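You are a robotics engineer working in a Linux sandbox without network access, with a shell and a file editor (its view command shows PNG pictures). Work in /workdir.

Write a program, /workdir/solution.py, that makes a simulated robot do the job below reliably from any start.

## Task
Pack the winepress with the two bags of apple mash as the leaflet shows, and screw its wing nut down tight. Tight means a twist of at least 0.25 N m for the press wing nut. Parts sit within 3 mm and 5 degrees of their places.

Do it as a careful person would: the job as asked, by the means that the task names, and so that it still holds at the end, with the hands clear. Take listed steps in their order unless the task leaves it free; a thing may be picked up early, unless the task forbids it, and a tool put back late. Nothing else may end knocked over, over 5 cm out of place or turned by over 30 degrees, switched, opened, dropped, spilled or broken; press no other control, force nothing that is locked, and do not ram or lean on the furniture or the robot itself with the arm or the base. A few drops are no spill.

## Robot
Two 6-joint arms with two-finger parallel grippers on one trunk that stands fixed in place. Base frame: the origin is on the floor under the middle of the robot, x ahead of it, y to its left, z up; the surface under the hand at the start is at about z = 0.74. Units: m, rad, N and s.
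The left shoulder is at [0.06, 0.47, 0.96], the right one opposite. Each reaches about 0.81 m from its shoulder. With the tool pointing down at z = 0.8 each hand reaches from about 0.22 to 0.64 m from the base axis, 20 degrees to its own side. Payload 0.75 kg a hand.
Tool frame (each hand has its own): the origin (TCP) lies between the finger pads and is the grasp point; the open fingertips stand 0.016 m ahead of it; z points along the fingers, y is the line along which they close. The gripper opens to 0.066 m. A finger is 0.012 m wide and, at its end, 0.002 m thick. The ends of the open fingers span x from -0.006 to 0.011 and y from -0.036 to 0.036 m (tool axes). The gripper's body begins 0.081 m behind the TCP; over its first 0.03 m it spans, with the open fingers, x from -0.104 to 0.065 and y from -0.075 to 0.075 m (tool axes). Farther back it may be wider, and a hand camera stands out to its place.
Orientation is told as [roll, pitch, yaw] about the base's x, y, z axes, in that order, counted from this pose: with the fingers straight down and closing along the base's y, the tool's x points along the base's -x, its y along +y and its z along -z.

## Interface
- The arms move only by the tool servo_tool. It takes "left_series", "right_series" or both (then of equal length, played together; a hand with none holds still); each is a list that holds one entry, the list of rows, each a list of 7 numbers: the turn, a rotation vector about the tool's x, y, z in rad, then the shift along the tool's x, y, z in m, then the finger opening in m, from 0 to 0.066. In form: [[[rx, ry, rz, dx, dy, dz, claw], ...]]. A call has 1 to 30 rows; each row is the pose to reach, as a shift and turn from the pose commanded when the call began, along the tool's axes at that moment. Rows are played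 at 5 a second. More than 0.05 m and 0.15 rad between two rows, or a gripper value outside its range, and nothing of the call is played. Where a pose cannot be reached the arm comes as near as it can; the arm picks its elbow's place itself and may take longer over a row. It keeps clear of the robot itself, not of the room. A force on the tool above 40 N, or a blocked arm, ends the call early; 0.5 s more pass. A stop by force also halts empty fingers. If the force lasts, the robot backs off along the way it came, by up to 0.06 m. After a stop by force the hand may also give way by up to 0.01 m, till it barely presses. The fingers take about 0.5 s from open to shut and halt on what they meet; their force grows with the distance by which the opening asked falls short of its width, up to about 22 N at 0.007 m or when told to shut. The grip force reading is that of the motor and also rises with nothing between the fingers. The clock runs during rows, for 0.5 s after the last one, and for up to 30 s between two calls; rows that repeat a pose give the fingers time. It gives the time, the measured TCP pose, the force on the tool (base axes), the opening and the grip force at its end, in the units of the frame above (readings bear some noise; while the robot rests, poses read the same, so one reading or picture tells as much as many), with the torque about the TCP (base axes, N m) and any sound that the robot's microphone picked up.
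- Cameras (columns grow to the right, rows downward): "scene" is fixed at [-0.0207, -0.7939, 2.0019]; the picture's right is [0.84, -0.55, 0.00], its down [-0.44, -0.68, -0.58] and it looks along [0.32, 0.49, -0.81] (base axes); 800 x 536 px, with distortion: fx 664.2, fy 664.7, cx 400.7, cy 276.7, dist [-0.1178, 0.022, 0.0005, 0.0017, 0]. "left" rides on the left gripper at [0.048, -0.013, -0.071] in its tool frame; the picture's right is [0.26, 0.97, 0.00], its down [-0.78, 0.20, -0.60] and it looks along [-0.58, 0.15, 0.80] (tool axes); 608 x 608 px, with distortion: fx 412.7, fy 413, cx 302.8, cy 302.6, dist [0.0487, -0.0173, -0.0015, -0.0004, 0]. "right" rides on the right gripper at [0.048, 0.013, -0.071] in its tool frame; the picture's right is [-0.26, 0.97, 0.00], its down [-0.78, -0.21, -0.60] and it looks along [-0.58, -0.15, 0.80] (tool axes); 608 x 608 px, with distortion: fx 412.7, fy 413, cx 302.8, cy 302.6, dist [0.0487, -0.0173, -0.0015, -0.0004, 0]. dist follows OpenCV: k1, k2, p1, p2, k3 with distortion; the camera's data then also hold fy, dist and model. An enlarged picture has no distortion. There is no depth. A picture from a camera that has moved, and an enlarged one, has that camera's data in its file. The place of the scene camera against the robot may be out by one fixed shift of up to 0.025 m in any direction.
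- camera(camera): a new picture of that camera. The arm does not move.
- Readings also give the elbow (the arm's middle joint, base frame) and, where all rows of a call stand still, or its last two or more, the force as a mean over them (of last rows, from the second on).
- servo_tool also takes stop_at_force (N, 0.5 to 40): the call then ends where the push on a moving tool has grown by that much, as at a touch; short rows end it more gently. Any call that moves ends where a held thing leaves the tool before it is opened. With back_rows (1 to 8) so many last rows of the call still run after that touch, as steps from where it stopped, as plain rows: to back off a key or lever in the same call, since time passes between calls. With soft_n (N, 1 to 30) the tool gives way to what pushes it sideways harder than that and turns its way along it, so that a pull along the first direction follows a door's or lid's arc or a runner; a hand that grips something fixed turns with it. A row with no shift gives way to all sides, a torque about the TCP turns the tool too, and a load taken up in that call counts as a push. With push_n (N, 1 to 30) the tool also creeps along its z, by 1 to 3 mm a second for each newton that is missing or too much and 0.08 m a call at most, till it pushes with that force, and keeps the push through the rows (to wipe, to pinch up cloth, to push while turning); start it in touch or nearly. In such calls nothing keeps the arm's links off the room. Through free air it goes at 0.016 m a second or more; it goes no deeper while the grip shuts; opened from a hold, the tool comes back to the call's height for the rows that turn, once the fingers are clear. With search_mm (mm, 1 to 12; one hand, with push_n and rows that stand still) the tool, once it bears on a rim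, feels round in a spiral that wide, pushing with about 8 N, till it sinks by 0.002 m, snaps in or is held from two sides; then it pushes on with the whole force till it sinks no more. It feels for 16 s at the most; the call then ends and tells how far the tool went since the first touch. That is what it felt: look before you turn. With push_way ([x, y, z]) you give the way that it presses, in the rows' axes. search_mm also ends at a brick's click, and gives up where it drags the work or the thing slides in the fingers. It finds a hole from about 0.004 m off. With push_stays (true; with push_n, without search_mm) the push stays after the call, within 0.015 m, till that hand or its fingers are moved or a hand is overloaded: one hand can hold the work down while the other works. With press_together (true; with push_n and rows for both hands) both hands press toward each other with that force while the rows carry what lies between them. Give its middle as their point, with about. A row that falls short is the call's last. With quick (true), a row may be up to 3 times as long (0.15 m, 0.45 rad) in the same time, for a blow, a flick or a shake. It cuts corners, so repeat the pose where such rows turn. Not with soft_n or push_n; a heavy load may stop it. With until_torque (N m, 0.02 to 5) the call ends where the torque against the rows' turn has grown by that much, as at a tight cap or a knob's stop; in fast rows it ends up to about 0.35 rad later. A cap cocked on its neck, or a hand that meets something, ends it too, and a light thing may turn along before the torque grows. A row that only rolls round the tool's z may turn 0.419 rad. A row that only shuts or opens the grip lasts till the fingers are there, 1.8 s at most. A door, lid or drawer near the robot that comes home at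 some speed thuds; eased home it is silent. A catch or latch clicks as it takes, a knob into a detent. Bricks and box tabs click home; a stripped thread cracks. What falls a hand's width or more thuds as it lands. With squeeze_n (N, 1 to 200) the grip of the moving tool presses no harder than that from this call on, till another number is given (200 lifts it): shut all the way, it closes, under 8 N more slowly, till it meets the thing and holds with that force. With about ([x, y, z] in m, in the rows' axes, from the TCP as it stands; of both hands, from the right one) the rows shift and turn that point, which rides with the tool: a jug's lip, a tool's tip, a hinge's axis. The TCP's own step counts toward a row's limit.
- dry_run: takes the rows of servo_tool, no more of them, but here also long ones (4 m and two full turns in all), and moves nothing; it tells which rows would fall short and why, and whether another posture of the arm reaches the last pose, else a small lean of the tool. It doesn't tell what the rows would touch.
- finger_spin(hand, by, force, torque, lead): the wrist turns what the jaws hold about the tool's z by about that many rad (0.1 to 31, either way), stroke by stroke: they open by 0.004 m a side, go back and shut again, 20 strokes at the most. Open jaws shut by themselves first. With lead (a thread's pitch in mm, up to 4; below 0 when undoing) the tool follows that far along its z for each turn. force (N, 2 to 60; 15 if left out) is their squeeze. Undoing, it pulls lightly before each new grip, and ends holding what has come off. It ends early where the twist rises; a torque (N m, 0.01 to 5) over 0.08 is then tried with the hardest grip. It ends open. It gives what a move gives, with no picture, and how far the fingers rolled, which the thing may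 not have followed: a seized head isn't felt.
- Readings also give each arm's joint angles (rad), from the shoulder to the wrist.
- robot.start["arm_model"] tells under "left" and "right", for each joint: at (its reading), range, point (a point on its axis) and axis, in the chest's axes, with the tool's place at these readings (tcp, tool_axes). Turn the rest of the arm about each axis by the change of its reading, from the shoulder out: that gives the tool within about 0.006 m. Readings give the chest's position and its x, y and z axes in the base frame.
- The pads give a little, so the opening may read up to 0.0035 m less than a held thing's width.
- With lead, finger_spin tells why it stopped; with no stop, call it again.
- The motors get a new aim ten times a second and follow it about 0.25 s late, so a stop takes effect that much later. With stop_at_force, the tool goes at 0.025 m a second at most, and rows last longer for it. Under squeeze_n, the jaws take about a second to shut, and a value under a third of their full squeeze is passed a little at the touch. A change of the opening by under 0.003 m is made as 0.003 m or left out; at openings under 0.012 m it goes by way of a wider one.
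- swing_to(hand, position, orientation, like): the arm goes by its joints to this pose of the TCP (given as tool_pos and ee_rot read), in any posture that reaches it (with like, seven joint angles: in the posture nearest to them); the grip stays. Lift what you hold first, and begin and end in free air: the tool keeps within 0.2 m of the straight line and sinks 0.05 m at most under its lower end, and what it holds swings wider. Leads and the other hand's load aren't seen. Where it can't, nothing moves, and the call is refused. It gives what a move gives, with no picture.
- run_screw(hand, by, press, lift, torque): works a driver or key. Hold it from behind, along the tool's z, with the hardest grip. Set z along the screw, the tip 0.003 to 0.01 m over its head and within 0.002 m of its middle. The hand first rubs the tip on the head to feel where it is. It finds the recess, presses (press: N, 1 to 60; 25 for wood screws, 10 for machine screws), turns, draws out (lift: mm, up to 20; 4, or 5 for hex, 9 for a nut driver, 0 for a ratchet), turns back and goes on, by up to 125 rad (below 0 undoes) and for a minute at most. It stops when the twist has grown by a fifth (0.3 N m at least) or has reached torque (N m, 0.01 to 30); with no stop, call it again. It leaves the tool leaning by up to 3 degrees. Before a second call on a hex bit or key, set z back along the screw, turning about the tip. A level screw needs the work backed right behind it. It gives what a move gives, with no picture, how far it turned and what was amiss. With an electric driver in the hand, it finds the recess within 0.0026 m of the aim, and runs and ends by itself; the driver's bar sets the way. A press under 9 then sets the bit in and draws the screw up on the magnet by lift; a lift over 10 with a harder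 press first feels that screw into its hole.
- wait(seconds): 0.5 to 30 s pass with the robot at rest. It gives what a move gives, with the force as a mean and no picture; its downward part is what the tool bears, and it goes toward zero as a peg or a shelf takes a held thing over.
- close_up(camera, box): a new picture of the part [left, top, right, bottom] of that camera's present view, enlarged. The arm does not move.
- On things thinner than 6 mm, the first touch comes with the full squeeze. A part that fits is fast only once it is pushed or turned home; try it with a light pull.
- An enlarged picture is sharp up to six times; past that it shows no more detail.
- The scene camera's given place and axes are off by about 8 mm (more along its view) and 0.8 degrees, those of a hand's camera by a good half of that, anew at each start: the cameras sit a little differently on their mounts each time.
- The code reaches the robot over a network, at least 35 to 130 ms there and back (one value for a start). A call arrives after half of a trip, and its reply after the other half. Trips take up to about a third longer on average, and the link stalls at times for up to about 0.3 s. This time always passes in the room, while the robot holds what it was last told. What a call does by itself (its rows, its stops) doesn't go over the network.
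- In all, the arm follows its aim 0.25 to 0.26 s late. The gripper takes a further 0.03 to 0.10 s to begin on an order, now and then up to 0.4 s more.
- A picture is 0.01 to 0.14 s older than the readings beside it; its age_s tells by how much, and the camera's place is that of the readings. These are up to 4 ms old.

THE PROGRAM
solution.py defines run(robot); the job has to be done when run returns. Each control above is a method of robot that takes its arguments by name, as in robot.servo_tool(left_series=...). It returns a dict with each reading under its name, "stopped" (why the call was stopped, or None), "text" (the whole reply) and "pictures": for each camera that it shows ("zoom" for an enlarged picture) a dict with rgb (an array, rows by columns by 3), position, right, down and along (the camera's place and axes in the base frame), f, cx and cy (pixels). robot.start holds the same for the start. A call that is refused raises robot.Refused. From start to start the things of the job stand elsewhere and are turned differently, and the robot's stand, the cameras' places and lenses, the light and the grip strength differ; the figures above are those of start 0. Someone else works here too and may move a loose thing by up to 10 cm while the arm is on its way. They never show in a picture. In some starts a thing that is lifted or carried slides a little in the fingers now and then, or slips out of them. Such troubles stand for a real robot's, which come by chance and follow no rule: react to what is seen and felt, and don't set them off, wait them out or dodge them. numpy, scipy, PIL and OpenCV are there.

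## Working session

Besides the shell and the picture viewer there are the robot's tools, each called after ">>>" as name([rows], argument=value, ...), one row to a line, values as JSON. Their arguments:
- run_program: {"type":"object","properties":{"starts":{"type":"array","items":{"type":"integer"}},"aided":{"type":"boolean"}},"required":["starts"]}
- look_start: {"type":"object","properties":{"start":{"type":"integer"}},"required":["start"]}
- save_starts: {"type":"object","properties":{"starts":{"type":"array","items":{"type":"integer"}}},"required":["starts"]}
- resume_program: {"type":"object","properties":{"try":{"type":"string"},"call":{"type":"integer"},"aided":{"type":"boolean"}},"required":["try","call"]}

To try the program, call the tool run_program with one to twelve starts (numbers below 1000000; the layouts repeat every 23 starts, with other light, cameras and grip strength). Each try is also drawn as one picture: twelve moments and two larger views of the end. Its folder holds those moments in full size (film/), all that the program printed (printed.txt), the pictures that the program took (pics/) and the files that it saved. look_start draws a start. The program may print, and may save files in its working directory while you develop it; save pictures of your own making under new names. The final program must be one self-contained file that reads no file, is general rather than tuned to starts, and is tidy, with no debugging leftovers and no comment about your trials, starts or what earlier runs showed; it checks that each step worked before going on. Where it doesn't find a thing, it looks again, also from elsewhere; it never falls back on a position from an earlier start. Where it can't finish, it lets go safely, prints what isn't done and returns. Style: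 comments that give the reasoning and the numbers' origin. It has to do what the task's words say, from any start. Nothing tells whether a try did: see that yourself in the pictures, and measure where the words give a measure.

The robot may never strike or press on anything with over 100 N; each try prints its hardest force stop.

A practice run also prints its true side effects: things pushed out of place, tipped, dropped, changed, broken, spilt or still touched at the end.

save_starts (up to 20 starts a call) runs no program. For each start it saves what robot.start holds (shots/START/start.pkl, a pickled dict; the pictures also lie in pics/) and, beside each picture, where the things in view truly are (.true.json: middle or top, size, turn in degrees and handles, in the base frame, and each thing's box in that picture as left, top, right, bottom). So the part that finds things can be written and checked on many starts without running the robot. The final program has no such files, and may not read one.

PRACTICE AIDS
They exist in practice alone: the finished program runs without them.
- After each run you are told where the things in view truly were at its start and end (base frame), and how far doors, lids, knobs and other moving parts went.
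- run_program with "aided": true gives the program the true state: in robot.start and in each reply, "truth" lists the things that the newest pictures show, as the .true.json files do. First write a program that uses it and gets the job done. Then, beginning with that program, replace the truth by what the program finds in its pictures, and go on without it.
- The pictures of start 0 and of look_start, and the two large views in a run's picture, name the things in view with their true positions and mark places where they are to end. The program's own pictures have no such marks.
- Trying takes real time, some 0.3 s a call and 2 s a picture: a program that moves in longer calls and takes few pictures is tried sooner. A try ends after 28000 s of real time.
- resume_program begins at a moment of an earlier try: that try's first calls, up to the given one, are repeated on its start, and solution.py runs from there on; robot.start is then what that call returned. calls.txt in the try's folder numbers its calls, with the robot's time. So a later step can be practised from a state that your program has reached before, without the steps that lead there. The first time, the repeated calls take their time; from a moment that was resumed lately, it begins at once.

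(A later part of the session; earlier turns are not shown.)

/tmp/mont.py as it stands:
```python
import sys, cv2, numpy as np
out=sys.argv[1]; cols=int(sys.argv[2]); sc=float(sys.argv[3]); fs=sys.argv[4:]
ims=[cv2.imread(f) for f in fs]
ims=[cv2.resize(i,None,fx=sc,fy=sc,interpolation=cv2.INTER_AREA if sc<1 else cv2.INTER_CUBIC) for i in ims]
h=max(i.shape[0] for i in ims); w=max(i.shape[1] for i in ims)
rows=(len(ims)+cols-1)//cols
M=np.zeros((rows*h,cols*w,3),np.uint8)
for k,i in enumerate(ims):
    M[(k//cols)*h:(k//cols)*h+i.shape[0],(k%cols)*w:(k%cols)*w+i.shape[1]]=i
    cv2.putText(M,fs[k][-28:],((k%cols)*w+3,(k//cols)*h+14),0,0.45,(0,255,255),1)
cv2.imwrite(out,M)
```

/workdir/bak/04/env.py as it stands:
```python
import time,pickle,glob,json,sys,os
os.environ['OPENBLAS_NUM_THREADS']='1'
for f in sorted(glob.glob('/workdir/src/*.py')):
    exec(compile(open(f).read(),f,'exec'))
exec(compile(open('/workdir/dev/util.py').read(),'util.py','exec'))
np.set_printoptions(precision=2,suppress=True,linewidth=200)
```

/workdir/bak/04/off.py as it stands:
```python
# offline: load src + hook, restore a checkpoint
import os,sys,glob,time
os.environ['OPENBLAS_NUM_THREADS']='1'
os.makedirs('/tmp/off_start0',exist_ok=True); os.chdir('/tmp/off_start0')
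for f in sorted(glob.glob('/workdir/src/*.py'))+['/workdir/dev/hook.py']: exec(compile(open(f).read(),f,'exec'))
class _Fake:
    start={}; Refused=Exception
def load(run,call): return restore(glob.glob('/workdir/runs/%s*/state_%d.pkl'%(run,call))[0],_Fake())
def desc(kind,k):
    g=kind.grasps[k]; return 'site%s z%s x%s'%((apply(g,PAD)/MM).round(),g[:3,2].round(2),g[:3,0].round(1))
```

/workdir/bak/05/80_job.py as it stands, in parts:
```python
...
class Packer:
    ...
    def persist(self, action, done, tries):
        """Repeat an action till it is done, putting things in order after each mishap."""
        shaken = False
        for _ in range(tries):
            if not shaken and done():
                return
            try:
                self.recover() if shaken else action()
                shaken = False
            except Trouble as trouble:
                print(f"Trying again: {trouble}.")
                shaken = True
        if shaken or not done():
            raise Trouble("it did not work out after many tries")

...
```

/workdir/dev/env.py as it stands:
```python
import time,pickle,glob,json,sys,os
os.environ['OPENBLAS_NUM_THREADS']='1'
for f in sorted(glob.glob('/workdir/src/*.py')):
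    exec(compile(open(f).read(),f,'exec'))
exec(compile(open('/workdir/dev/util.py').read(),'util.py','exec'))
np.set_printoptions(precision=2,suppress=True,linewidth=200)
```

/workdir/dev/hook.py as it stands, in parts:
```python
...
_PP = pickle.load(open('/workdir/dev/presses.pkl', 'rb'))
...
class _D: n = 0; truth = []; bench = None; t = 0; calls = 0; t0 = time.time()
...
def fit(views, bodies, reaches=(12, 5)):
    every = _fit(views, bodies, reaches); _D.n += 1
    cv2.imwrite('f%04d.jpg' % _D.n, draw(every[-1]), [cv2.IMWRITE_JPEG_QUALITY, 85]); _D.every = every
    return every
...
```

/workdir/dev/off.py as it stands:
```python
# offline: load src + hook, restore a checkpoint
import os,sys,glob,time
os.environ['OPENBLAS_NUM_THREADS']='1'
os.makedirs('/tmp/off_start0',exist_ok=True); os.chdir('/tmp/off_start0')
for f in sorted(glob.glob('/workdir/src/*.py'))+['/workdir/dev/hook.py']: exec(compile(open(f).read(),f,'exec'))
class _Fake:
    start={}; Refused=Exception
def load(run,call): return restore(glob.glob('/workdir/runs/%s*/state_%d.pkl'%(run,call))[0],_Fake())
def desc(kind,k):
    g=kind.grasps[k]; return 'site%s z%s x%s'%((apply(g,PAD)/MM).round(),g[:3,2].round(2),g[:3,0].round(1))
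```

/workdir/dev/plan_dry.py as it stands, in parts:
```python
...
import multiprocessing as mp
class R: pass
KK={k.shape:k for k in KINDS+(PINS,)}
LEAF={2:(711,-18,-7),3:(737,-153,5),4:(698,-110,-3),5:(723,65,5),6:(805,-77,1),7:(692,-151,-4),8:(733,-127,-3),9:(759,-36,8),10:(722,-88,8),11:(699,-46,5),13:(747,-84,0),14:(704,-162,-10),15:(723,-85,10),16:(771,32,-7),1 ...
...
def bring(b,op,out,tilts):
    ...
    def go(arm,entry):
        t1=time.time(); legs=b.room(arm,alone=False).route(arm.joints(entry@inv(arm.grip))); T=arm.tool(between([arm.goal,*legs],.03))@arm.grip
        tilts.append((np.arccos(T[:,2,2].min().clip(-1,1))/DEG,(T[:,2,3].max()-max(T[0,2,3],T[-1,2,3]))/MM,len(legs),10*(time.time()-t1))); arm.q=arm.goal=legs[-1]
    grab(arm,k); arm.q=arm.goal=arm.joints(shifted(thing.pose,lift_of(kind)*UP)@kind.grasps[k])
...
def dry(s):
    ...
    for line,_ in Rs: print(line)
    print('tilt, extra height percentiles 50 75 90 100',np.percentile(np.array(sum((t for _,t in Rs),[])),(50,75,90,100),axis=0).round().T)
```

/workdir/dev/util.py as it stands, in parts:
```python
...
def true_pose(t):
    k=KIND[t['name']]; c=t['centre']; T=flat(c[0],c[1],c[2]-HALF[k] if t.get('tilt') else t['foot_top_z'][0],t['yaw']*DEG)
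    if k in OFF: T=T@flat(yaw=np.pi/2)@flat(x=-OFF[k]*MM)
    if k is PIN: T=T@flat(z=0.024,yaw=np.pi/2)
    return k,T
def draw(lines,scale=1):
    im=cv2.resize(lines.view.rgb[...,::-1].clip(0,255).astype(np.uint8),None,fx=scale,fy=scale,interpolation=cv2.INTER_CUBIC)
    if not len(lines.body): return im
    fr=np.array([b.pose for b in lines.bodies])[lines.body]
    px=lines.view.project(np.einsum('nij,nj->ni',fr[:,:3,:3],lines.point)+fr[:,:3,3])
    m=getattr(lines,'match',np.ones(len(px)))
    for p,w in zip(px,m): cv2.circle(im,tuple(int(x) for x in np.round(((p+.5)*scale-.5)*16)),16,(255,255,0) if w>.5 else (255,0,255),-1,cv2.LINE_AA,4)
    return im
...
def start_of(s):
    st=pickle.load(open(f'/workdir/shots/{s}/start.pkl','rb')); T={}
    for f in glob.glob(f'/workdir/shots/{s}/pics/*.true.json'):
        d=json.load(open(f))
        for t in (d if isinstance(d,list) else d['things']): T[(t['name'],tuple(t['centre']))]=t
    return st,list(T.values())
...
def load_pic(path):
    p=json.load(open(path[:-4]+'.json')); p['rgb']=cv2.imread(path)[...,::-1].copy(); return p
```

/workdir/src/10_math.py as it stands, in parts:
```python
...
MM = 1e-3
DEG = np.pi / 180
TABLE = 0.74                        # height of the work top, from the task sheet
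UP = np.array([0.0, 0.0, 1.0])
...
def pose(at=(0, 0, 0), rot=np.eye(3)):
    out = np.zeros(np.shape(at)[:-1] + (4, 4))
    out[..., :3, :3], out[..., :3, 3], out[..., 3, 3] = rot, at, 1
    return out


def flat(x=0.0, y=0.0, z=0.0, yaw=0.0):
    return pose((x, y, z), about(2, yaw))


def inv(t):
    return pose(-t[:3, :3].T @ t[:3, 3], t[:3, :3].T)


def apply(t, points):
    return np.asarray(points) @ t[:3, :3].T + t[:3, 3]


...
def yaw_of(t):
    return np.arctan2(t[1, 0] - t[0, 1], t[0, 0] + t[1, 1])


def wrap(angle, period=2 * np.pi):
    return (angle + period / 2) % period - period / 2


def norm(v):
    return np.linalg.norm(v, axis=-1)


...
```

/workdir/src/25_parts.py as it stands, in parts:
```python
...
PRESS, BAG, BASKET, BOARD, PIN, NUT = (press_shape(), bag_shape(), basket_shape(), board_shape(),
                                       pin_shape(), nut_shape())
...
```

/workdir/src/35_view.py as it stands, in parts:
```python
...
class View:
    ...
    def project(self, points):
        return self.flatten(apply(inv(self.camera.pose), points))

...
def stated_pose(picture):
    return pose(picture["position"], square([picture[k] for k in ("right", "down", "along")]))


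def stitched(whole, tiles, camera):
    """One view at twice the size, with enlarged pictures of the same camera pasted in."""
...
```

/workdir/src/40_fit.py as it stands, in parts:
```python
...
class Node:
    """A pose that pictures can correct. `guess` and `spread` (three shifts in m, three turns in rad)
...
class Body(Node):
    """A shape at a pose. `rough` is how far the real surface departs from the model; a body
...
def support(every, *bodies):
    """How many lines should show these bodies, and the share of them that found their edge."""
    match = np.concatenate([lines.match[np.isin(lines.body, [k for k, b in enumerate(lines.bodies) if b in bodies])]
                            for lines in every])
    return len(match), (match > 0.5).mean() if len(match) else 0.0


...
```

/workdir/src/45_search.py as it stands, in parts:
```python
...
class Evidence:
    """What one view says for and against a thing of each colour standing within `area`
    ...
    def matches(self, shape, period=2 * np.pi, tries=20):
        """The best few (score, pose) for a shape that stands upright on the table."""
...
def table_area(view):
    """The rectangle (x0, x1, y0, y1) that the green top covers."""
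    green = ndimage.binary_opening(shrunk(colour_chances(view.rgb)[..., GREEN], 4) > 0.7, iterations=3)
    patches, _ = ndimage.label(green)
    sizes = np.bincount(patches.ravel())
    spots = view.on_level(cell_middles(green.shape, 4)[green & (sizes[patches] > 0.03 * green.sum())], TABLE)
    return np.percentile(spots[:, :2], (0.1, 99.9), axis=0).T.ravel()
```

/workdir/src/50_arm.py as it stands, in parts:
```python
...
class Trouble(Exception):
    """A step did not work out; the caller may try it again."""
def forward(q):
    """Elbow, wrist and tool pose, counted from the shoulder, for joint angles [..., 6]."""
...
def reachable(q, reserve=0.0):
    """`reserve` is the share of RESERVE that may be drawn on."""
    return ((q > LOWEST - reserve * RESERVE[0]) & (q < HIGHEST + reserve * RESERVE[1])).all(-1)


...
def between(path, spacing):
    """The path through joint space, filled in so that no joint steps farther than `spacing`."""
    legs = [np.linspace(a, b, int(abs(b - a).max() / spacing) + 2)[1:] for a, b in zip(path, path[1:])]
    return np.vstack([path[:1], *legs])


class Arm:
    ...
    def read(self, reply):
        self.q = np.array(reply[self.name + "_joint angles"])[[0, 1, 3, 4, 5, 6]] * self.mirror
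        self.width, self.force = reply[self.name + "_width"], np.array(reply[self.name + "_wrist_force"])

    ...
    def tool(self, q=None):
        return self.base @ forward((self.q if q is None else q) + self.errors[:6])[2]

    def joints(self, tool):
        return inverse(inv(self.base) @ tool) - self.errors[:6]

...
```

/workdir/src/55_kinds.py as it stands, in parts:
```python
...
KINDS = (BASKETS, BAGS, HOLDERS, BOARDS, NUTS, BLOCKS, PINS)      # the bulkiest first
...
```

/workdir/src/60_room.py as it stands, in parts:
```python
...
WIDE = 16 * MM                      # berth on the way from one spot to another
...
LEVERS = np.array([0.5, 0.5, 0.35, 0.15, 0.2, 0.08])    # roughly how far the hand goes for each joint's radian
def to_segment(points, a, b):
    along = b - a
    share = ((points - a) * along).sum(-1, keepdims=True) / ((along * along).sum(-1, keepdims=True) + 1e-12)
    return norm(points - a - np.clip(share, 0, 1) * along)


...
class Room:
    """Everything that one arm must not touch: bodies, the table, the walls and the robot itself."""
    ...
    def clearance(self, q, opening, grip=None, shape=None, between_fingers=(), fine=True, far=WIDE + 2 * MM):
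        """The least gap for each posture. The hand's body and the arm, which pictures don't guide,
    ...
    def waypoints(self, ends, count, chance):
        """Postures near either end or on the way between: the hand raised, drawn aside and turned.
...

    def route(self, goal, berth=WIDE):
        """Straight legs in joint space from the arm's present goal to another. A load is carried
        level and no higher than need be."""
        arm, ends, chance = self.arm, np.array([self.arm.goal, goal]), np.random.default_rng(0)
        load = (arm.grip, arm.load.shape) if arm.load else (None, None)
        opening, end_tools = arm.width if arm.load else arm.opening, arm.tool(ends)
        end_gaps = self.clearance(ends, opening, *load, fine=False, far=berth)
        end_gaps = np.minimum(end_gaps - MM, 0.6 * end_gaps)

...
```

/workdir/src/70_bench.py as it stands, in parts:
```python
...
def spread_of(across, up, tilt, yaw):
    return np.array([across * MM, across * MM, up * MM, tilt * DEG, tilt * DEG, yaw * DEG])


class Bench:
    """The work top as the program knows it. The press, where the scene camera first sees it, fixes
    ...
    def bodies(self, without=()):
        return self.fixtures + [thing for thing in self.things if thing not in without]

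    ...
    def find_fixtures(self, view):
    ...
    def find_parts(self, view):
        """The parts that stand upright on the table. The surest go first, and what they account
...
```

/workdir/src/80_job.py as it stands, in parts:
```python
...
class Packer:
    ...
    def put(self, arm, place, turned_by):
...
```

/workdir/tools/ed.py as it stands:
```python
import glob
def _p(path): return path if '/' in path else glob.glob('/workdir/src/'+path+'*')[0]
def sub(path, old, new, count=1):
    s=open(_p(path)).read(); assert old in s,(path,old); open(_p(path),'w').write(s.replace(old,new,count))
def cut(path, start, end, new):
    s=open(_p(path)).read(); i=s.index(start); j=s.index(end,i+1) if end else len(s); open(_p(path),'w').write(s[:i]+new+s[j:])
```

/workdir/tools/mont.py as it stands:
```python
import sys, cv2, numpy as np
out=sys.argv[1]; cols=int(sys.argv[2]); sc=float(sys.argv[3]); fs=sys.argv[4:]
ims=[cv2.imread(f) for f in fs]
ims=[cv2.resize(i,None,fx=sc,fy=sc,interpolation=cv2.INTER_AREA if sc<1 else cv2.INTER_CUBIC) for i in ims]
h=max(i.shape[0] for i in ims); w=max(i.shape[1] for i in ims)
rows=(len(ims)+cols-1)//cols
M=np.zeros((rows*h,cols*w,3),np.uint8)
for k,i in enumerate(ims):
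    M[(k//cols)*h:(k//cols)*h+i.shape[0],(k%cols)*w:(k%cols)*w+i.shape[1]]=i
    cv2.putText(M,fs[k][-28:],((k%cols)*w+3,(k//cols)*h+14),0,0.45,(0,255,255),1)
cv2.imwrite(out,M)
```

```bash
cd /workdir; cat > /tmp/a.py <<'E'
exec(open('/workdir/dev/off.py').read())
np.set_printoptions(precision=3)
for run,lo,hi in (('020_start9',107,119),):
  M=pickle.load(open('/workdir/runs/%s/moves.pkl'%run,'rb'))
  for m in M:
    if lo<=m[-1]<=hi: print(m[-1],m[0],'q0',m[1],'goal',m[2],'\n     sent-goal',m[3]-m[2],'q-goal',m[4]-m[2],m[5],m[6],m[8], 'tool',forward(m[4])[2][:3,3], 'lag mm',(forward(m[3])[2][:3,3]-forward(m[4])[2][:3,3])/MM)
# the largest standing lags
for d in glob.glob('/workdir/runs/020*'):
    M=pickle.load(open(d+'/moves.pkl','rb')); L=np.array([norm(forward(m[3])[2][:3,3]-forward(m[4])[2][:3,3])/MM for m in M]); print(d[-10:],np.percentile(L,(50,90,99,100)).round())
E
python3 /tmp/a.py; cat runs/020_start9/printed.txt | head
```

```text
109 right q0 [ 0.967  1.145  0.693  0.276  0.541 -0.339] goal [ 0.968  1.117  0.688  0.255  0.566 -0.318] 
     sent-goal [-0.001 -0.049 -0.001  0.008 -0.01  -0.004] q-goal [-0.001  0.012  0.001  0.     0.003 -0.003] [ 1. -1.  1. -1.  1.  1.] bag [ 1.7  2.1 -4.9] tool [ 0.39   0.613 -0.142] lag mm [ 4.616  7.98  46.676]
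110 right q0 [ 0.967  1.129  0.689  0.255  0.569 -0.321] goal [ 0.968  1.117  0.688  0.255  0.566 -0.318] 
     sent-goal [ 0.001 -0.059 -0.001  0.007 -0.002 -0.   ] q-goal [ 0.001  0.005 -0.    -0.007  0.013  0.009] [ 1. -1.  1. -1. -1.  1.] bag [ 1.1  0.8 -4. ] tool [ 0.388  0.613 -0.138] lag mm [ 4.598  8.311 49.124]
111 right q0 [ 0.969  1.122  0.688  0.248  0.579 -0.309] goal [ 0.968  1.117  0.688  0.255  0.566 -0.318] 
     sent-goal [ 0.    -0.064 -0.001  0.015 -0.012 -0.008] q-goal [ 0.001 -0.007  0.003  0.005 -0.001 -0.003] [ 1. -1.  1.  1. -1. -1.] bag [ 3.1  4.5 -3.7] tool [ 0.39   0.616 -0.128] lag mm [ 4.491  6.78  44.53 ]
116 right q0 [ 0.909  1.101  0.703  0.237  0.653 -0.298] goal [ 0.909  1.074  0.695  0.227  0.687 -0.285] 
     sent-goal [ 0.    -0.043 -0.014 -0.003  0.004  0.003] q-goal [ 0.     0.017 -0.004  0.     0.009  0.001] [ 0. -1. -1. -1.  1.  1.] bag [-0.2  0.4 -3.8] tool [ 0.414  0.579 -0.132] lag mm [ 6.149  6.867 47.306]
118 right q0 [ 0.909  1.091  0.691  0.227  0.696 -0.284] goal [0.962 0.859 1.121 0.048 0.452 0.019] 
     sent-goal [ 0.003 -0.05   0.004 -0.003 -0.008  0.002] q-goal [ 0.001  0.003 -0.002 -0.004  0.009 -0.002] [ 1. -1.  1. -1. -1.  1.] bag [ 3.6  4.3 -3.3] tool [ 0.38   0.553 -0.123] lag mm [ 2.453  6.241 35.487]
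119 right q0 [0.963 0.862 1.119 0.044 0.461 0.017] goal [ 0.97   0.792  1.264 -0.47   0.389  0.716] 
     sent-goal [ 0.002 -0.05   0.006  0.001 -0.016  0.004] q-goal [-0.     0.     0.008  0.009 -0.012 -0.004] [ 1. -1.  1. -1. -1.  1.] bag [ 2.6  2.  -4.9] tool [ 0.396  0.52  -0.12 ] lag mm [ 2.489  6.328 34.856]
020_start9 [15. 30. 42. 62.]
20_start17 [13. 27. 35. 43.]
_start2310 [10. 21. 37. 42.]
_start2302 [11. 27. 37. 38.]
_start2307 [11. 26. 38. 39.]
20_start16 [15. 29. 38. 45.]
20_start14 [12. 27. 37. 48.]
_start2318 [13. 29. 35. 38.]
Trying again: the right arm was stopped: stopped in row 8 (right hand): the arm was blocked; the commanded pose is now the measured one.
Trying again: the basket half is not where it was.
Not done: a bag is not in its place.
The wing nut is tight, at about 0.42 N m.
```

```bash
cd /workdir; awk -F'[][ ]' '$2>=258 && $2<=350' runs/020_start9/log.txt | cut -c1-200; python3 tools/mont.py /tmp/m.jpg 1 0.55 runs/020_start9/e0165.jpg runs/020_start9/e0192.jpg runs/020_start9/e0221.jpg runs/020_start9/e0247.jpg
```

```text
[260 379]   locate f155 basket half 395 0.86 err (0.9 0.6 0.5 | 0.4 t0.2)
[260 379] SET DOWN True
[260 379] checkpoint 260
[261 379] PICK basket half right [0.43 0.03 0.79] site [ 53. -33.  86.] lean 36 
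[264 388] LOSE basket half [0.43 0.03 0.79]
[264 388] TROUBLE f156 the basket half is not where it was
[264 388]   locate f156 basket half 546 0.03 err (-7.0 72.2 0.5 | 0.4 t0.2)
[280 416] EXAMINE [ 0.43 -0.    0.77] 3
[280 416] MADE OUT f178 basket half None
[280 416] MADE OUT f191 basket half None
[286 437] EXAMINE [ 0.53 -0.12  0.87] 3
[286 437] MADE OUT f205 basket half None
[286 437] PUT f208 basket half True 1258 0.81 <-1.5 -1.5 0.2 | 0.0 -0.0 -0.1> TRUE <-0.5 -1.0 0.0 | 0.0> real 258
[286 437] MADE OUT f220 basket half None
[297 472] EXAMINE [ 0.68 -0.12  0.74] 3
[297 472] MADE OUT f234 basket half None
[297 472] MADE OUT f246 basket half None
[308 506] EXAMINE [0.6  0.01 0.74] 3
[308 506] MADE OUT f259 basket half None
[308 506] MADE OUT f272 basket half None
[315 528] EXAMINE [ 0.38 -0.12  0.74] 3
[315 528] MADE OUT f286 basket half None
[315 528] MADE OUT f299 basket half None
[323 554] EXAMINE [ 0.45 -0.25  0.74] 3
[323 554] MADE OUT f313 basket half None
[323 554] MADE OUT f326 basket half None
[332 577] EXAMINE [ 0.6  -0.25  0.74] 3
[332 577] MADE OUT f335 basket half None
[332 577] MADE OUT f345 basket half None
[332 577] survey done; missing ['basket half'] cpu 67
[332 577] checkpoint 332
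[347 615] EXAMINE [ 0.43 -0.    0.77] 3
[347 615] MADE OUT f367 basket half [ 0.4  -0.04  0.78] up [0. 0. 1.] err [ 0. -0. -0.] tilt 0
[347 615] survey done; missing [] cpu 71
[347 615] PICK basket half right [ 0.49 -0.12  0.84] site [ 61. -12.  86.] lean 28 
```

View /tmp/m.jpg

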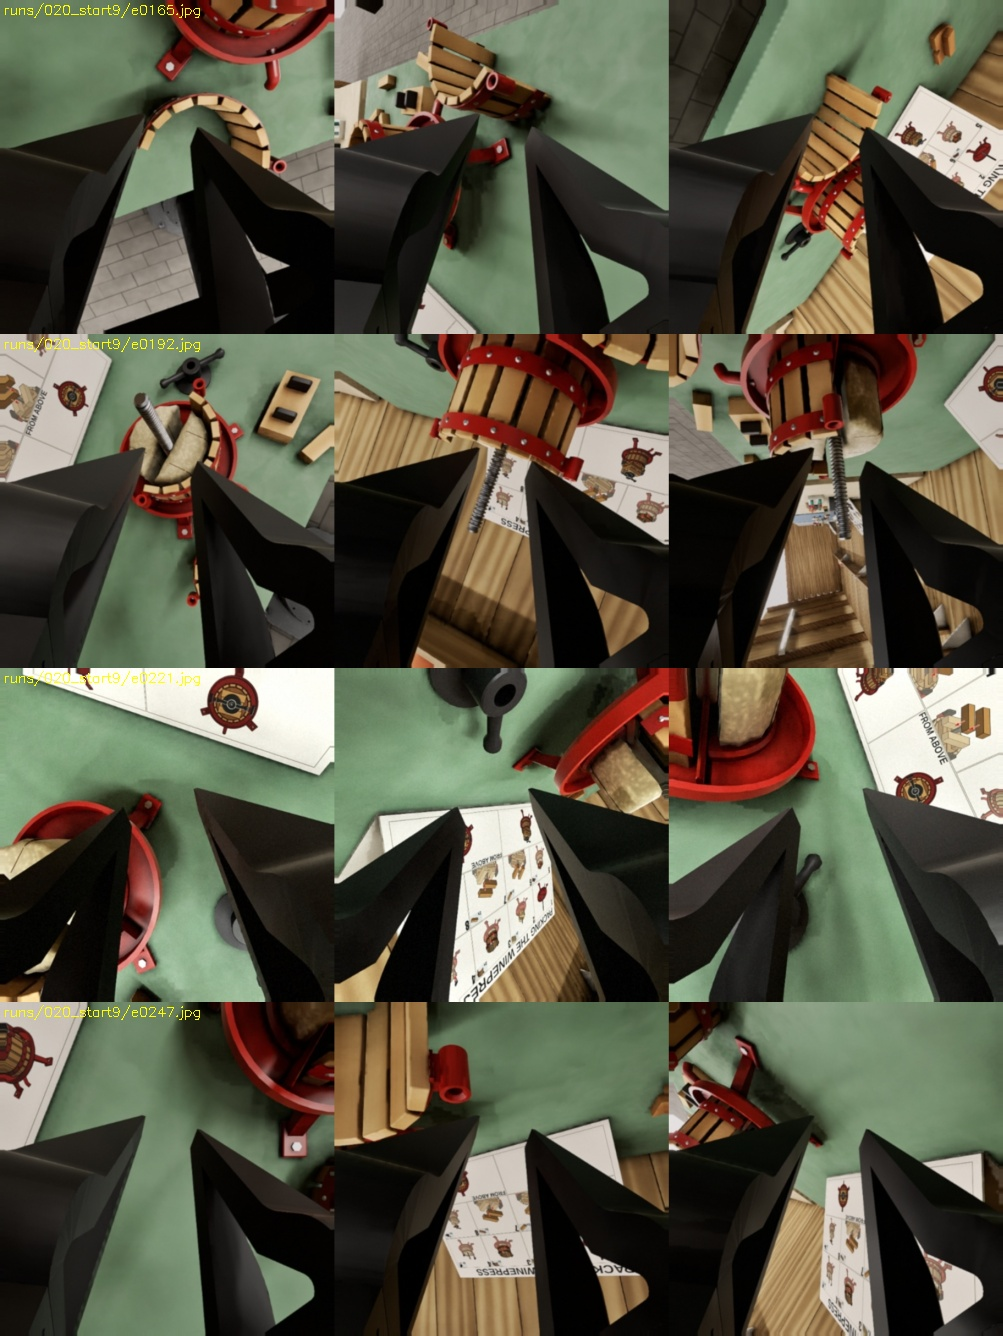

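```bash
cd /workdir; awk -F'[][ ]' '($2>=410 && $2<=432) || ($2>=628 && $2<=660)' runs/020_start17/log.txt | cut -c1-170; cat > /tmp/a.py <<'E'
exec(open('/workdir/dev/off.py').read())
# loose things that jump between looks
for d in sorted(glob.glob('/workdir/runs/020_start[19]*')+glob.glob('/workdir/runs/019*')):
    if not os.path.exists(d+'/views.pkl'): continue
    V,_=pickle.load(open(d+'/views.pkl','rb')); known={}
    for v in V:
        for t in v['truth']:
            if t['name'] not in KIND or t['foot_top_z'][0]>.7415 or t.get('tilt'): continue
            L=known.setdefault(t['name'],[]); c=np.array(t['centre'])
            if all(norm(c-o)>.008 for o in L):
                if v['call']>58 and len(L)>=[k.count for k in KINDS if k.shape is KIND[t['name']]][0]: print(d[-11:],v['call'],t['name'],c,'nearest old %.0f'%(min(norm(c-o) for o in L)/MM),'load',v['load'])
                L.append(c)
E
python3 /tmp/a.py
```

```text
[412 607] PUT f234 pin True 114 0.82 <0.2 0.2 0.0 | 0.0 -0.0 0.1> TRUE <0.0 0.5 -0.0 | -0.0> real 347
[412 607] checkpoint 412
[413 607] TROUBLE disturbed
[419 612] survey done; missing [] cpu 37
[419 612] PICK pin right [ 0.41 -0.36  0.77] site [ 0.  0. 13.] lean 36 
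[421 618]   locate f243 pin 44 0.89 err (-0.6 0.9 -1.1 | 0.5 t0.5)
[424 621]   locate f244 pin 106 0.88 err (-0.9 0.8 -1.9 | 0.4 t0.6)
[427 624]   locate f245 pin 181 0.87 err (0.0 1.1 -0.5 | 0.4 t0.7)
[430 628]   load f246 True 0.95 slid <1.4 -0.1 0.6 | -0.0 -0.3 0.1> err (0.1 1.1 0.4 | -0.1 t1.0) f232 297 0.81 fix [ 0.4 -0.5 -0.2] 0.15 w 6.8 F [-0.4  0.3 -1.4]
[630 944] PUT f316 board True 335 0.94 <1.3 1.2 0.0 | 0.0 -0.0 0.2> TRUE <1.5 1.0 0.0 | 0.0> real 516
[630 944] checkpoint 630
[631 944] TROUBLE disturbed
[639 954] LOSE block [ 0.54 -0.43  0.75]
[639 954] LOSE block [ 0.39 -0.47  0.75]
[647 974] EXAMINE [ 0.4  -0.46  0.75] 3
[647 974] MADE OUT f335 block [ 0.39 -0.47  0.75] up [0. 0. 1.] err [ 1.  1. -1.] tilt 0
[647 974] MADE OUT f346 block [ 0.54 -0.43  0.75] up [0. 0. 1.] err [ 2.  1. -0.] tilt 0
[647 974] survey done; missing [] cpu 57
[647 974] PICK block right [ 0.39 -0.47  0.75] site [-14.   0.  14.] lean 28 
[650 984]   locate f348 block 74 0.99 err (0.7 0.6 -0.1 | 0.0 t0.0)
[656 990]   locate f349 block 169 0.99 err (0.8 0.7 0.7 | 0.0 t0.0)
[658 992]   locate f350 block 297 1.00 err (0.8 0.9 0.4 | 0.1 t0.1)
/019_start0 136 apple mash bag [0.4  0.05 0.77] nearest old 42 load None
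/019_start0 296 basket half [0.39 0.09 0.79] nearest old 222 load None
/019_start0 501 press board [0.4  0.05 0.76] nearest old 155 load None
/019_start1 251 basket half [0.4  0.1  0.79] nearest old 307 load None
/019_start1 562 press board [0.37 0.1  0.76] nearest old 164 load None
/019_start3 118 apple mash bag [ 0.36 -0.05  0.77] nearest old 69 load None
/019_start3 292 basket half [0.44 0.01 0.79] nearest old 283 load None
/019_start3 554 press board [0.42 0.06 0.76] nearest old 63 load None
/019_start3 840 press block [ 0.6  -0.21  0.75] nearest old 179 load None
/019_start5 133 apple mash bag [0.38 0.1  0.77] nearest old 22 load None
/019_start5 773 press wing nut [ 0.52 -0.14  0.76] nearest old 281 load None
/019_start6 123 apple mash bag [ 0.4  -0.04  0.77] nearest old 23 load None
/019_start6 285 basket half [0.42 0.16 0.79] nearest old 150 load None
/019_start6 289 basket half [0.44 0.1  0.79] nearest old 70 load None
/019_start6 551 press board [0.42 0.06 0.76] nearest old 32 load None
/019_start6 775 press block [ 0.58 -0.29  0.75] nearest old 158 load None
020_start14 550 press block [ 0.48 -0.35  0.75] nearest old 78 load None
020_start16 152 apple mash bag [0.43 0.16 0.77] nearest old 173 load None
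020_start16 534 press board [0.39 0.07 0.76] nearest old 201 load None
020_start17 165 apple mash bag [0.4  0.08 0.77] nearest old 110 load None
020_start17 490 press board [0.42 0.06 0.76] nearest old 198 load None
020_start17 576 press board [0.42 0.04 0.76] nearest old 18 load None
020_start17 798 press block [ 0.48 -0.26  0.75] nearest old 147 load None
/020_start9 126 apple mash bag [0.47 0.04 0.77] nearest old 128 load None
/020_start9 260 basket half [0.45 0.05 0.79] nearest old 176 load None
/020_start9 264 basket half [ 0.42 -0.01  0.79] nearest old 72 load None
/020_start9 575 press board [0.43 0.07 0.76] nearest old 264 load None
/020_start9 670 press board [0.39 0.11 0.76] nearest old 57 load None
```

```bash
cd /workdir; mkdir -p bak/06; cp src/* bak/06/; cat > /tmp/e.py <<'E'
import sys; sys.path.insert(0,'/workdir/tools')
from ed import *
cut('60','    def route(self','\0' if 0 else None,'''    def nearby(self, path, count, size, chance):
        """Postures scattered about a path, most of them lower than it."""
        fine = between(path, 0.02)
        tools = self.arm.tool(fine[chance.integers(len(fine), size=count)])
        swings = Rotation.from_rotvec(chance.normal(0, size, (count, 3)) * (1, 1, 4)).as_matrix()
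        others = self.arm.joints(pose(tools[:, :3, 3] + size * (chance.normal(0, 0.7, (count, 3)) - 0.6 * UP), swings @ tools[:, :3, :3]))
        return others[reachable(others)]

    def leg_costs(self, nodes):
        """For each two nodes, of which the first two are the ends: the length of the leg between them.
        With a load it counts the more, the more that tips and the farther it would fall."""
        arm, lengths = self.arm, norm((nodes[:, None] - nodes) * LEVERS)
        if not arm.load:
            return lengths + 0.03
        risk, ups = 1, arm.tool(nodes[:2])[:, 2, :3]
        for share in (0.12, 0.37):
            tools = arm.tool(nodes[:, None] + share * (nodes - nodes[:, None]))
            x, _, z = np.moveaxis((tools @ np.r_[apply(arm.grip, arm.load.shape.middle), 1])[..., :3], -1, 0)
            part = (norm(tools[..., 2, :3] - ups.mean(0)) / (12 * DEG)) ** 2
            part += (z - TABLE) / 0.04 * (1 + 4 * np.exp(np.minimum(self.area[0] - x, 0.03) / 0.04))
            risk = risk + (part + part.T) / 4
        return lengths * risk + 0.15

    def route(self, goal, berth=WIDE):
        """Straight legs in joint space from the arm's present goal to another."""
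        arm, ends, chance = self.arm, np.array([self.arm.goal, goal]), np.random.default_rng(0)
        load = (arm.grip, arm.load.shape) if arm.load else (None, None)
        opening, end_tools = arm.width if arm.load else arm.opening, arm.tool(ends)
        end_gaps = self.clearance(ends, opening, *load, fine=False, far=berth)
        end_gaps = np.minimum(end_gaps - MM, 0.6 * end_gaps)

        def clear(q):
            # Near either end the gap need only grow from what it is there. Elsewhere empty
            # fingers stay above the tallest loose part, wherever that may have been put.
            tools = arm.tool(q)
            away = norm(tools[:, None, :3, 3] - end_tools[:, :3, 3]) + 0.06 * norm(norm(tools[:, None, :3, :3] - end_tools[:, :3, :3]))
            floor = np.minimum((end_tools[:, 2, 3] - 0.004 + 0.3 * away).min(1), TABLE + 0.12)
            good = tools[:, 2, 3] > (TABLE if arm.load else floor)
            need = np.minimum((end_gaps + 0.12 * away).min(1), berth)
            for part in np.array_split(np.flatnonzero(good), good.sum() // 64 + 1) if good.any() else ():
                good[part] = self.clearance(q[part], opening, *load, fine=False, far=berth + 2 * MM) >= need[part]
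            return good

        def cheapest_way(nodes):
            """(cost, path) through the nodes. A leg is checked only once the best way uses it,
            and a snag on it also counts against the legs near it."""
            @lru_cache(None)
            def snag(a, b):
                for spacing in (0.15, 0.025):
                    leg = between(nodes[[a, b]], spacing)
                    hits = leg[~clear(leg)]
                    if len(hits):
                        return hits[len(hits) // 2]

            nodes = np.vstack([ends, nodes[clear(nodes)]])
            plain = self.leg_costs(nodes)
            cost = plain.copy()
            for _ in range(len(nodes) // 2 + 10):
                before, stops = dijkstra(cost, indices=0, return_predecessors=True)[1], [1]
                while stops[0] > 0:
                    stops.insert(0, before[stops[0]])
                if stops[0] < 0:
                    break
                leg = next((leg for leg in zip(stops, stops[1:]) if snag(*leg) is not None), None)
                if leg is None:
                    return plain[stops[:-1], stops[1:]].sum(), nodes[stops]
                miss = to_segment(snag(*leg) * LEVERS, nodes[:, None] * LEVERS, nodes * LEVERS)
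                cost += 0.3 * np.exp(-(miss / 0.03) ** 2)
                cost[leg] = np.inf
            return np.inf, None

        for count in (100, 250, 400, 400):
            best = cheapest_way(self.waypoints(ends, count, chance))
            if best[0] < np.inf:
                for size in (0.06, 0.04, 0.025) if arm.load else ():
                    other = cheapest_way(np.vstack([best[1][1:-1], self.nearby(best[1], 150, size, chance)]))
                    best = min(best, other, key=lambda way: way[0])
                return best[1][1:]
            berth *= 1 if count < 400 else 0.6
        raise Trouble(f"no clear way for the {arm.name} arm")
''')
sub('dev/plan_dry.py',"(T[:,2,3].max()-max(T[0,2,3],T[-1,2,3]))/MM,len(legs)","(T[:,2,3].max()-max(T[0,2,3],T[-1,2,3]))/MM,np.average(T[1:,2,3]-TABLE,weights=norm(np.diff(T[:,:3,3],axis=0)))/MM,(apply_m(T,arm.load.shape.middle)[:,0].min()-b.area[0])/MM,len(legs)")
sub('dev/plan_dry.py',"class R: pass","class R: pass\napply_m=lambda T,m:T[:,:3,:3]@m+T[:,:3,3]")
sub('dev/plan_dry.py',"'tilt, extra height percentiles 50 75 90 100'","'tilt, extra height, mean height, edge, legs, time*10; percentiles 0 10 50 75 90 100'")
sub('dev/plan_dry.py',"(50,75,90,100),axis","(0,10,50,75,90,100),axis")
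E
python3 /tmp/e.py; cp src/60_room.py /tmp/new60.py; cp bak/06/60_room.py src/; time python3 dev/plan_dry.py 0 1 2 3 | tail -7;  cp /tmp/new60.py src/60_room.py; time python3 dev/plan_dry.py 0 1 2 3 | tail -7
```

```text
3 17s bag r20; bag l44; bas r28; bas l28 FERRY; bas r28; pin r10; pin r36; boa r28; boa l0 FERRY; boa r28; blo r28; blo r28; blo r20; blo r28; win r20; crank r24
tilt, extra height, mean height, edge, legs, time*10; percentiles 0 10 50 75 90 100 [[  0.   1.   4.   9.  24.  37.]
 [  0.   0.  41. 101. 125. 205.]
 [ 18.  45. 145. 171. 188. 208.]
 [ 20.  35. 126. 181. 259. 270.]
 [  1.   2.   3.   4.   5.   6.]
 [  0.   1.   2.   5.  23. 100.]]
3 7s bag r20; !!! no clear way for the right arm
tilt, extra height, mean height, edge, legs, time*10; percentiles 0 10 50 75 90 100 [[  0.   3.   7.   7.   8.   9.]
 [  0.   0.  28.  59.  89. 109.]
 [ 18.  24.  89. 110. 146. 177.]
 [ 79.  85. 145. 154. 212. 270.]
 [  1.   2.   2.   4.   4.   4.]
 [  4.   7.  21.  50.  85. 113.]]
real	0m47.044s
user	1m19.021s
sys	0m2.063s

real	0m37.691s
user	1m7.915s
sys	0m1.870s
```

```bash
cd /workdir; cat > /tmp/e.py <<'E'
import sys; sys.path.insert(0,'/workdir/tools')
from ed import *
sub('60',"        return lengths * risk + 0.15","        return lengths * risk / 4 + 0.04")
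sub('60',"def cheapest_way(nodes):","def cheapest_way(nodes, tries):")
sub('60',"range(len(nodes) // 2 + 10)","range(tries)")
sub('60',"cheapest_way(self.waypoints(ends, count, chance))","cheapest_way(self.waypoints(ends, count, chance), count // 2)")
sub('60',"size, chance)]))","size, chance)]), 30)")
E
python3 /tmp/e.py; time python3 dev/plan_dry.py 0 1 2 3 | tail -10
```

```text
0 64s bag r28; bag l0 FERRY; bag r28; bas r28; bas l0 FERRY; bas r28; pin r10; pin r36; boa l44; boa l0 FERRY; boa r28; blo r28; blo r28; blo r10; blo r28; win r20; crank r24
1 46s bag r28; bag l36; bas r28; bas l20 FERRY; bas r36; pin r10; pin r36; boa l28; boa l44; blo r28; blo r28; blo r20; blo r28; win r20; crank r24
2 46s bag r20; bag l36; bas r28; bas r44; pin r0; pin r28; boa l44; boa l0 FERRY; boa r28; blo r28; blo r28; blo r20; blo r20; win r20; crank r16
3 41s bag r20; bag l44; bas r28; bas l28 FERRY; bas r28; pin r10; pin r36; boa r28; boa l0 FERRY; boa r28; blo r28; blo r28; blo r20; blo r28; win r20; crank r24
tilt, extra height, mean height, edge, legs, time*10; percentiles 0 10 50 75 90 100 [[  0.   2.   7.  11.  26.  44.]
 [  0.   0.  23. 100. 117. 174.]
 [ 18.  36. 139. 159. 178. 208.]
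 [ 10.  64. 122. 187. 259. 270.]
 [  1.   2.   3.   4.   5.   6.]
 [  1.   4.  12.  20.  74. 222.]]
real	1m45.575s
user	3m8.054s
sys	0m6.513s
```

```bash
cd /workdir; cat > /tmp/r.py <<'E'
import sys; A=sys.argv[1:]; sys.argv=['x']
src=open('/workdir/dev/plan_dry.py').read().split("if __name__")[0]; exec(src)
_route=Room.route
def route(s,goal,berth=WIDE):
    t0=time.time(); legs=_route(s,goal,berth); arm=s.arm
    if arm.load:
        T=arm.tool(np.array([arm.goal,*legs]))@arm.grip; p=_D.bench.press.pose[:3,3]
        print(arm.load.kind.name[:3],arm.name[0],'%.1fs'%(time.time()-t0),' '.join('(%d %d %d|%d t%d)'%(*((t[:3,3]-p)/MM),yaw_of(t)/DEG,np.arccos(min(t[2,2],1))/DEG) for t in T))
    return legs
Room.route=route
for s in A: dry(int(s))
E
python3 /tmp/r.py 2 3
```

```text
bag r 5.1s (-124 -6 18|165 t0) (-125 7 50|172 t2) (-105 -4 124|164 t3) (-122 -100 178|110 t0) (58 -107 217|-9 t1) (45 -49 103|-6 t1) (13 0 104|0 t0)
bag l 1.0s (-65 232 18|119 t0) (-78 185 33|118 t1) (-101 58 107|137 t10) (-14 0 104|180 t0)
bas r 2.6s (170 -59 18|176 t0) (178 -87 40|169 t8) (61 -1 280|-167 t1) (-26 12 230|-179 t3) (-9 0 151|179 t0)
bas r 1.7s (13 218 18|-11 t0) (-1 224 48|-2 t2) (35 136 145|-14 t2) (19 2 169|-5 t0) (9 0 151|0 t0)
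pin r 0.7s (-106 -122 71|-38 t0) (-44 -75 197|-27 t3) (0 -75 188|0 t0)
pin r 2.0s (-139 -161 72|-38 t0) (-18 -189 79|40 t27) (95 -49 276|161 t7) (0 75 188|179 t0)
boa l 1.4s (109 479 18|-140 t0) (143 318 63|-153 t0) (-45 56 270|-179 t2) (-14 0 162|180 t0)
boa l 0.1s (-105 482 18|-130 t0) (-59 194 17|-60 t0)
boa r 17.6s (-59 194 18|-59 t0) (-113 219 51|-53 t0) (-138 90 151|-139 t4) (-93 -46 256|58 t2) (1 -43 284|6 t0) (49 -28 162|-4 t2) (13 0 161|0 t0)
blo r 1.6s (-5 -311 18|-107 t0) (13 -338 66|35 t5) (26 -34 293|158 t2) (5 51 223|-176 t0) (0 35 187|180 t0)
blo r 0.8s (-140 -293 18|-65 t0) (-85 -355 35|-12 t5) (-60 -337 23|84 t5) (-38 -115 186|148 t6) (0 -35 187|180 t0)
blo r 0.7s (171 -311 17|55 t0) (61 -161 201|102 t1) (-35 -56 232|108 t4) (-36 0 209|89 t0)
blo r 0.5s (59 -397 18|19 t0) (88 -79 208|-101 t1) (36 0 208|-90 t0)
win r 1.0s (123 -196 18|-176 t0) (169 -172 45|-166 t4) (72 -44 247|-151 t1) (0 0 245|-120 t0)
bag r 4.1s (-122 -24 18|162 t0) (-178 -19 17|161 t0) (-118 -23 71|162 t9) (-112 -70 104|157 t0) (-6 -78 208|4 t2) (45 -49 103|-6 t1) (13 0 104|0 t0)
bag l 2.1s (121 162 18|-128 t0) (149 166 32|-140 t1) (46 128 138|177 t6) (-16 74 173|161 t4) (-14 0 103|180 t0)
bas r 0.8s (73 -114 18|-1 t0) (104 -127 31|-25 t4) (115 -91 129|-28 t2) (8 0 150|0 t0)
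bas l 0.4s (175 320 18|71 t0) (99 172 43|80 t2) (-35 95 18|105 t0)
bas r 6.5s (-35 95 18|105 t0) (-106 111 176|114 t1) (-131 -76 171|0 t11) (-84 -30 164|-119 t13) (-8 0 150|180 t0)
pin r 0.7s (-118 -204 72|18 t0) (43 -145 188|169 t1) (0 -75 188|180 t0)
pin r 1.5s (-102 -254 71|17 t0) (12 -188 185|69 t10) (54 -24 267|159 t2) (0 75 188|180 t0)
boa r 1.4s (-100 181 18|164 t0) (-40 125 188|155 t0) (-30 21 203|-176 t0) (-13 0 162|180 t0)
boa l 0.1s (-44 385 18|-101 t0) (-99 194 18|-59 t0)
boa r 9.8s (-99 194 18|-59 t0) (-125 147 167|-96 t0) (-37 29 296|-16 t1) (26 -15 286|-22 t0) (29 -23 180|-2 t0) (14 0 162|0 t0)
blo r 1.6s (-193 -260 18|86 t0) (-179 -193 76|107 t3) (-144 -7 127|166 t6) (-116 73 187|-169 t1) (0 35 187|180 t0)
blo r 0.9s (-79 -364 18|175 t0) (-29 -253 143|-111 t0) (-13 -85 191|-31 t1) (0 -35 187|0 t0)
blo r 0.8s (9 -423 18|-176 t0) (-29 -29 267|99 t3) (-36 0 208|90 t0)
blo r 0.4s (154 -285 18|-112 t0) (78 -31 194|-88 t3) (35 0 208|-90 t0)
win r 0.9s (7 -204 18|-98 t0) (47 -141 197|-120 t5) (40 -52 252|-140 t2) (0 0 245|-120 t0)
```

```bash
cd /workdir; cat > dev/scene_test.py <<'E'
exec(open('/workdir/dev/off.py').read()); fit=_fit; note=lambda *a:None
class R: pass
def setup(d):
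    global _START
    s=_START=int(d.rstrip('/').split('start')[-1]); st,T=start_of(s%23)
    fs=sorted(glob.glob(d+'/pics/*.png')); z=[i for i,f in enumerate(fs) if 'zoom' in f][0]
    P=[load_pic(f) for f in fs[z-1:z+4]]
    r=R(); r.start=st; r.Refused=Exception; b=Bench(r); b.scene=Node(stated_pose(P[0]))
    for a in b.arms: a.q=a.parked*(1.18/1.7 if '011_' in d else 1,1,1,1,1,1)
    v=stitched(P[0],P[1:],b.scene); v.blockers=[x for a in b.arms for x in a.bodies()]; v.gain=v.focal*MM/(b.scene.pose[2,3]-TABLE)*.8
    return s,b,v,[true_pose(t) for t in T if t['name'] in KIND]
def test(d):
    s,b,v,T=setup(d); t0=time.time()
    b.area=table_area(v); b.find_fixtures(v); b.find_parts(v)
    W=b.press.pose@inv(flat(*_PP[s%23],TABLE)); out=[]
    for k,P in T:
        P=W@P; c=[t for t in b.things if t.shape is k]; m=apply(P,k.middle)
        t=min(c,key=lambda t:norm(t.middle-m)) if c else None
        if t is None or norm(t.middle-m)>.012 or abs(wrap(yaw_of(inv(P)@t.pose),t.kind.period))>.15:
            kind=[x for x in KINDS if x.shape is k][0]
            out.append('MISS %s at %s yaw %.0f'%(kind.name,m,yaw_of(P)/DEG))
            if k is not PIN:
                for sc,at in Evidence(v,b.bodies(),b.area).matches(k,kind.period)[:3]:
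                    body=Body(k,at,spread_of(5,.01,.01,6),kind.rough); ev=fit([v],[body]+[Body(x.shape,x.pose) for x in b.bodies()],(8,4))
                    out.append((round(sc,2),apply(at,k.middle).round(3).tolist()[:2],round(yaw_of(at)/DEG),support(ev,body)))
                    if norm(apply(at,k.middle)-m)<.03:
                        u,w=v.project(m).astype(int); cv2.imwrite('/tmp/miss_%d.jpg'%s,cv2.resize(draw(ev[0])[max(w-130,0):w+130,max(u-130,0):u+130],None,fx=2,fy=2))
    return '%s %.0fs %s'%(d[-14:],time.time()-t0,out)
if __name__=='__main__':
    import multiprocessing as mp
    with mp.Pool(2) as pool:
        for r in pool.imap(test,sum((sorted(glob.glob('/workdir/runs/%s*'%a)) for a in sys.argv[1:]),[])): print(r)
E
python3 dev/scene_test.py 020
```

```text
ns/020_start14 7s []
ns/020_start16 7s []
ns/020_start17 8s ['MISS basket half at [ 0.7  -0.43  0.79] yaw -102', (0.54, [0.695, -0.421], -100, (276, np.float64(0.6992753623188406))), (0.54, [0.695, -0.421], -100, (276, np.float64(0.6992753623188406)))]
/020_start2302 6s ['MISS basket half at [ 0.59 -0.17  0.78] yaw 177', (0.43, [0.59, -0.171], 180, (327, np.float64(0.691131498470948)))]
/020_start2307 6s []
/020_start2310 9s []
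/020_start2318 7s ['MISS basket half at [0.57 0.06 0.79] yaw -79', (0.53, [0.571, 0.054], -80, (273, np.float64(0.6959706959706959)))]
uns/020_start9 7s []
```

```bash
cd /workdir; python3 tools/mont.py /tmp/m.jpg 3 0.7 /tmp/miss_17.jpg /tmp/miss_2302.jpg /tmp/miss_2318.jpg
```

```text
(no output)
```

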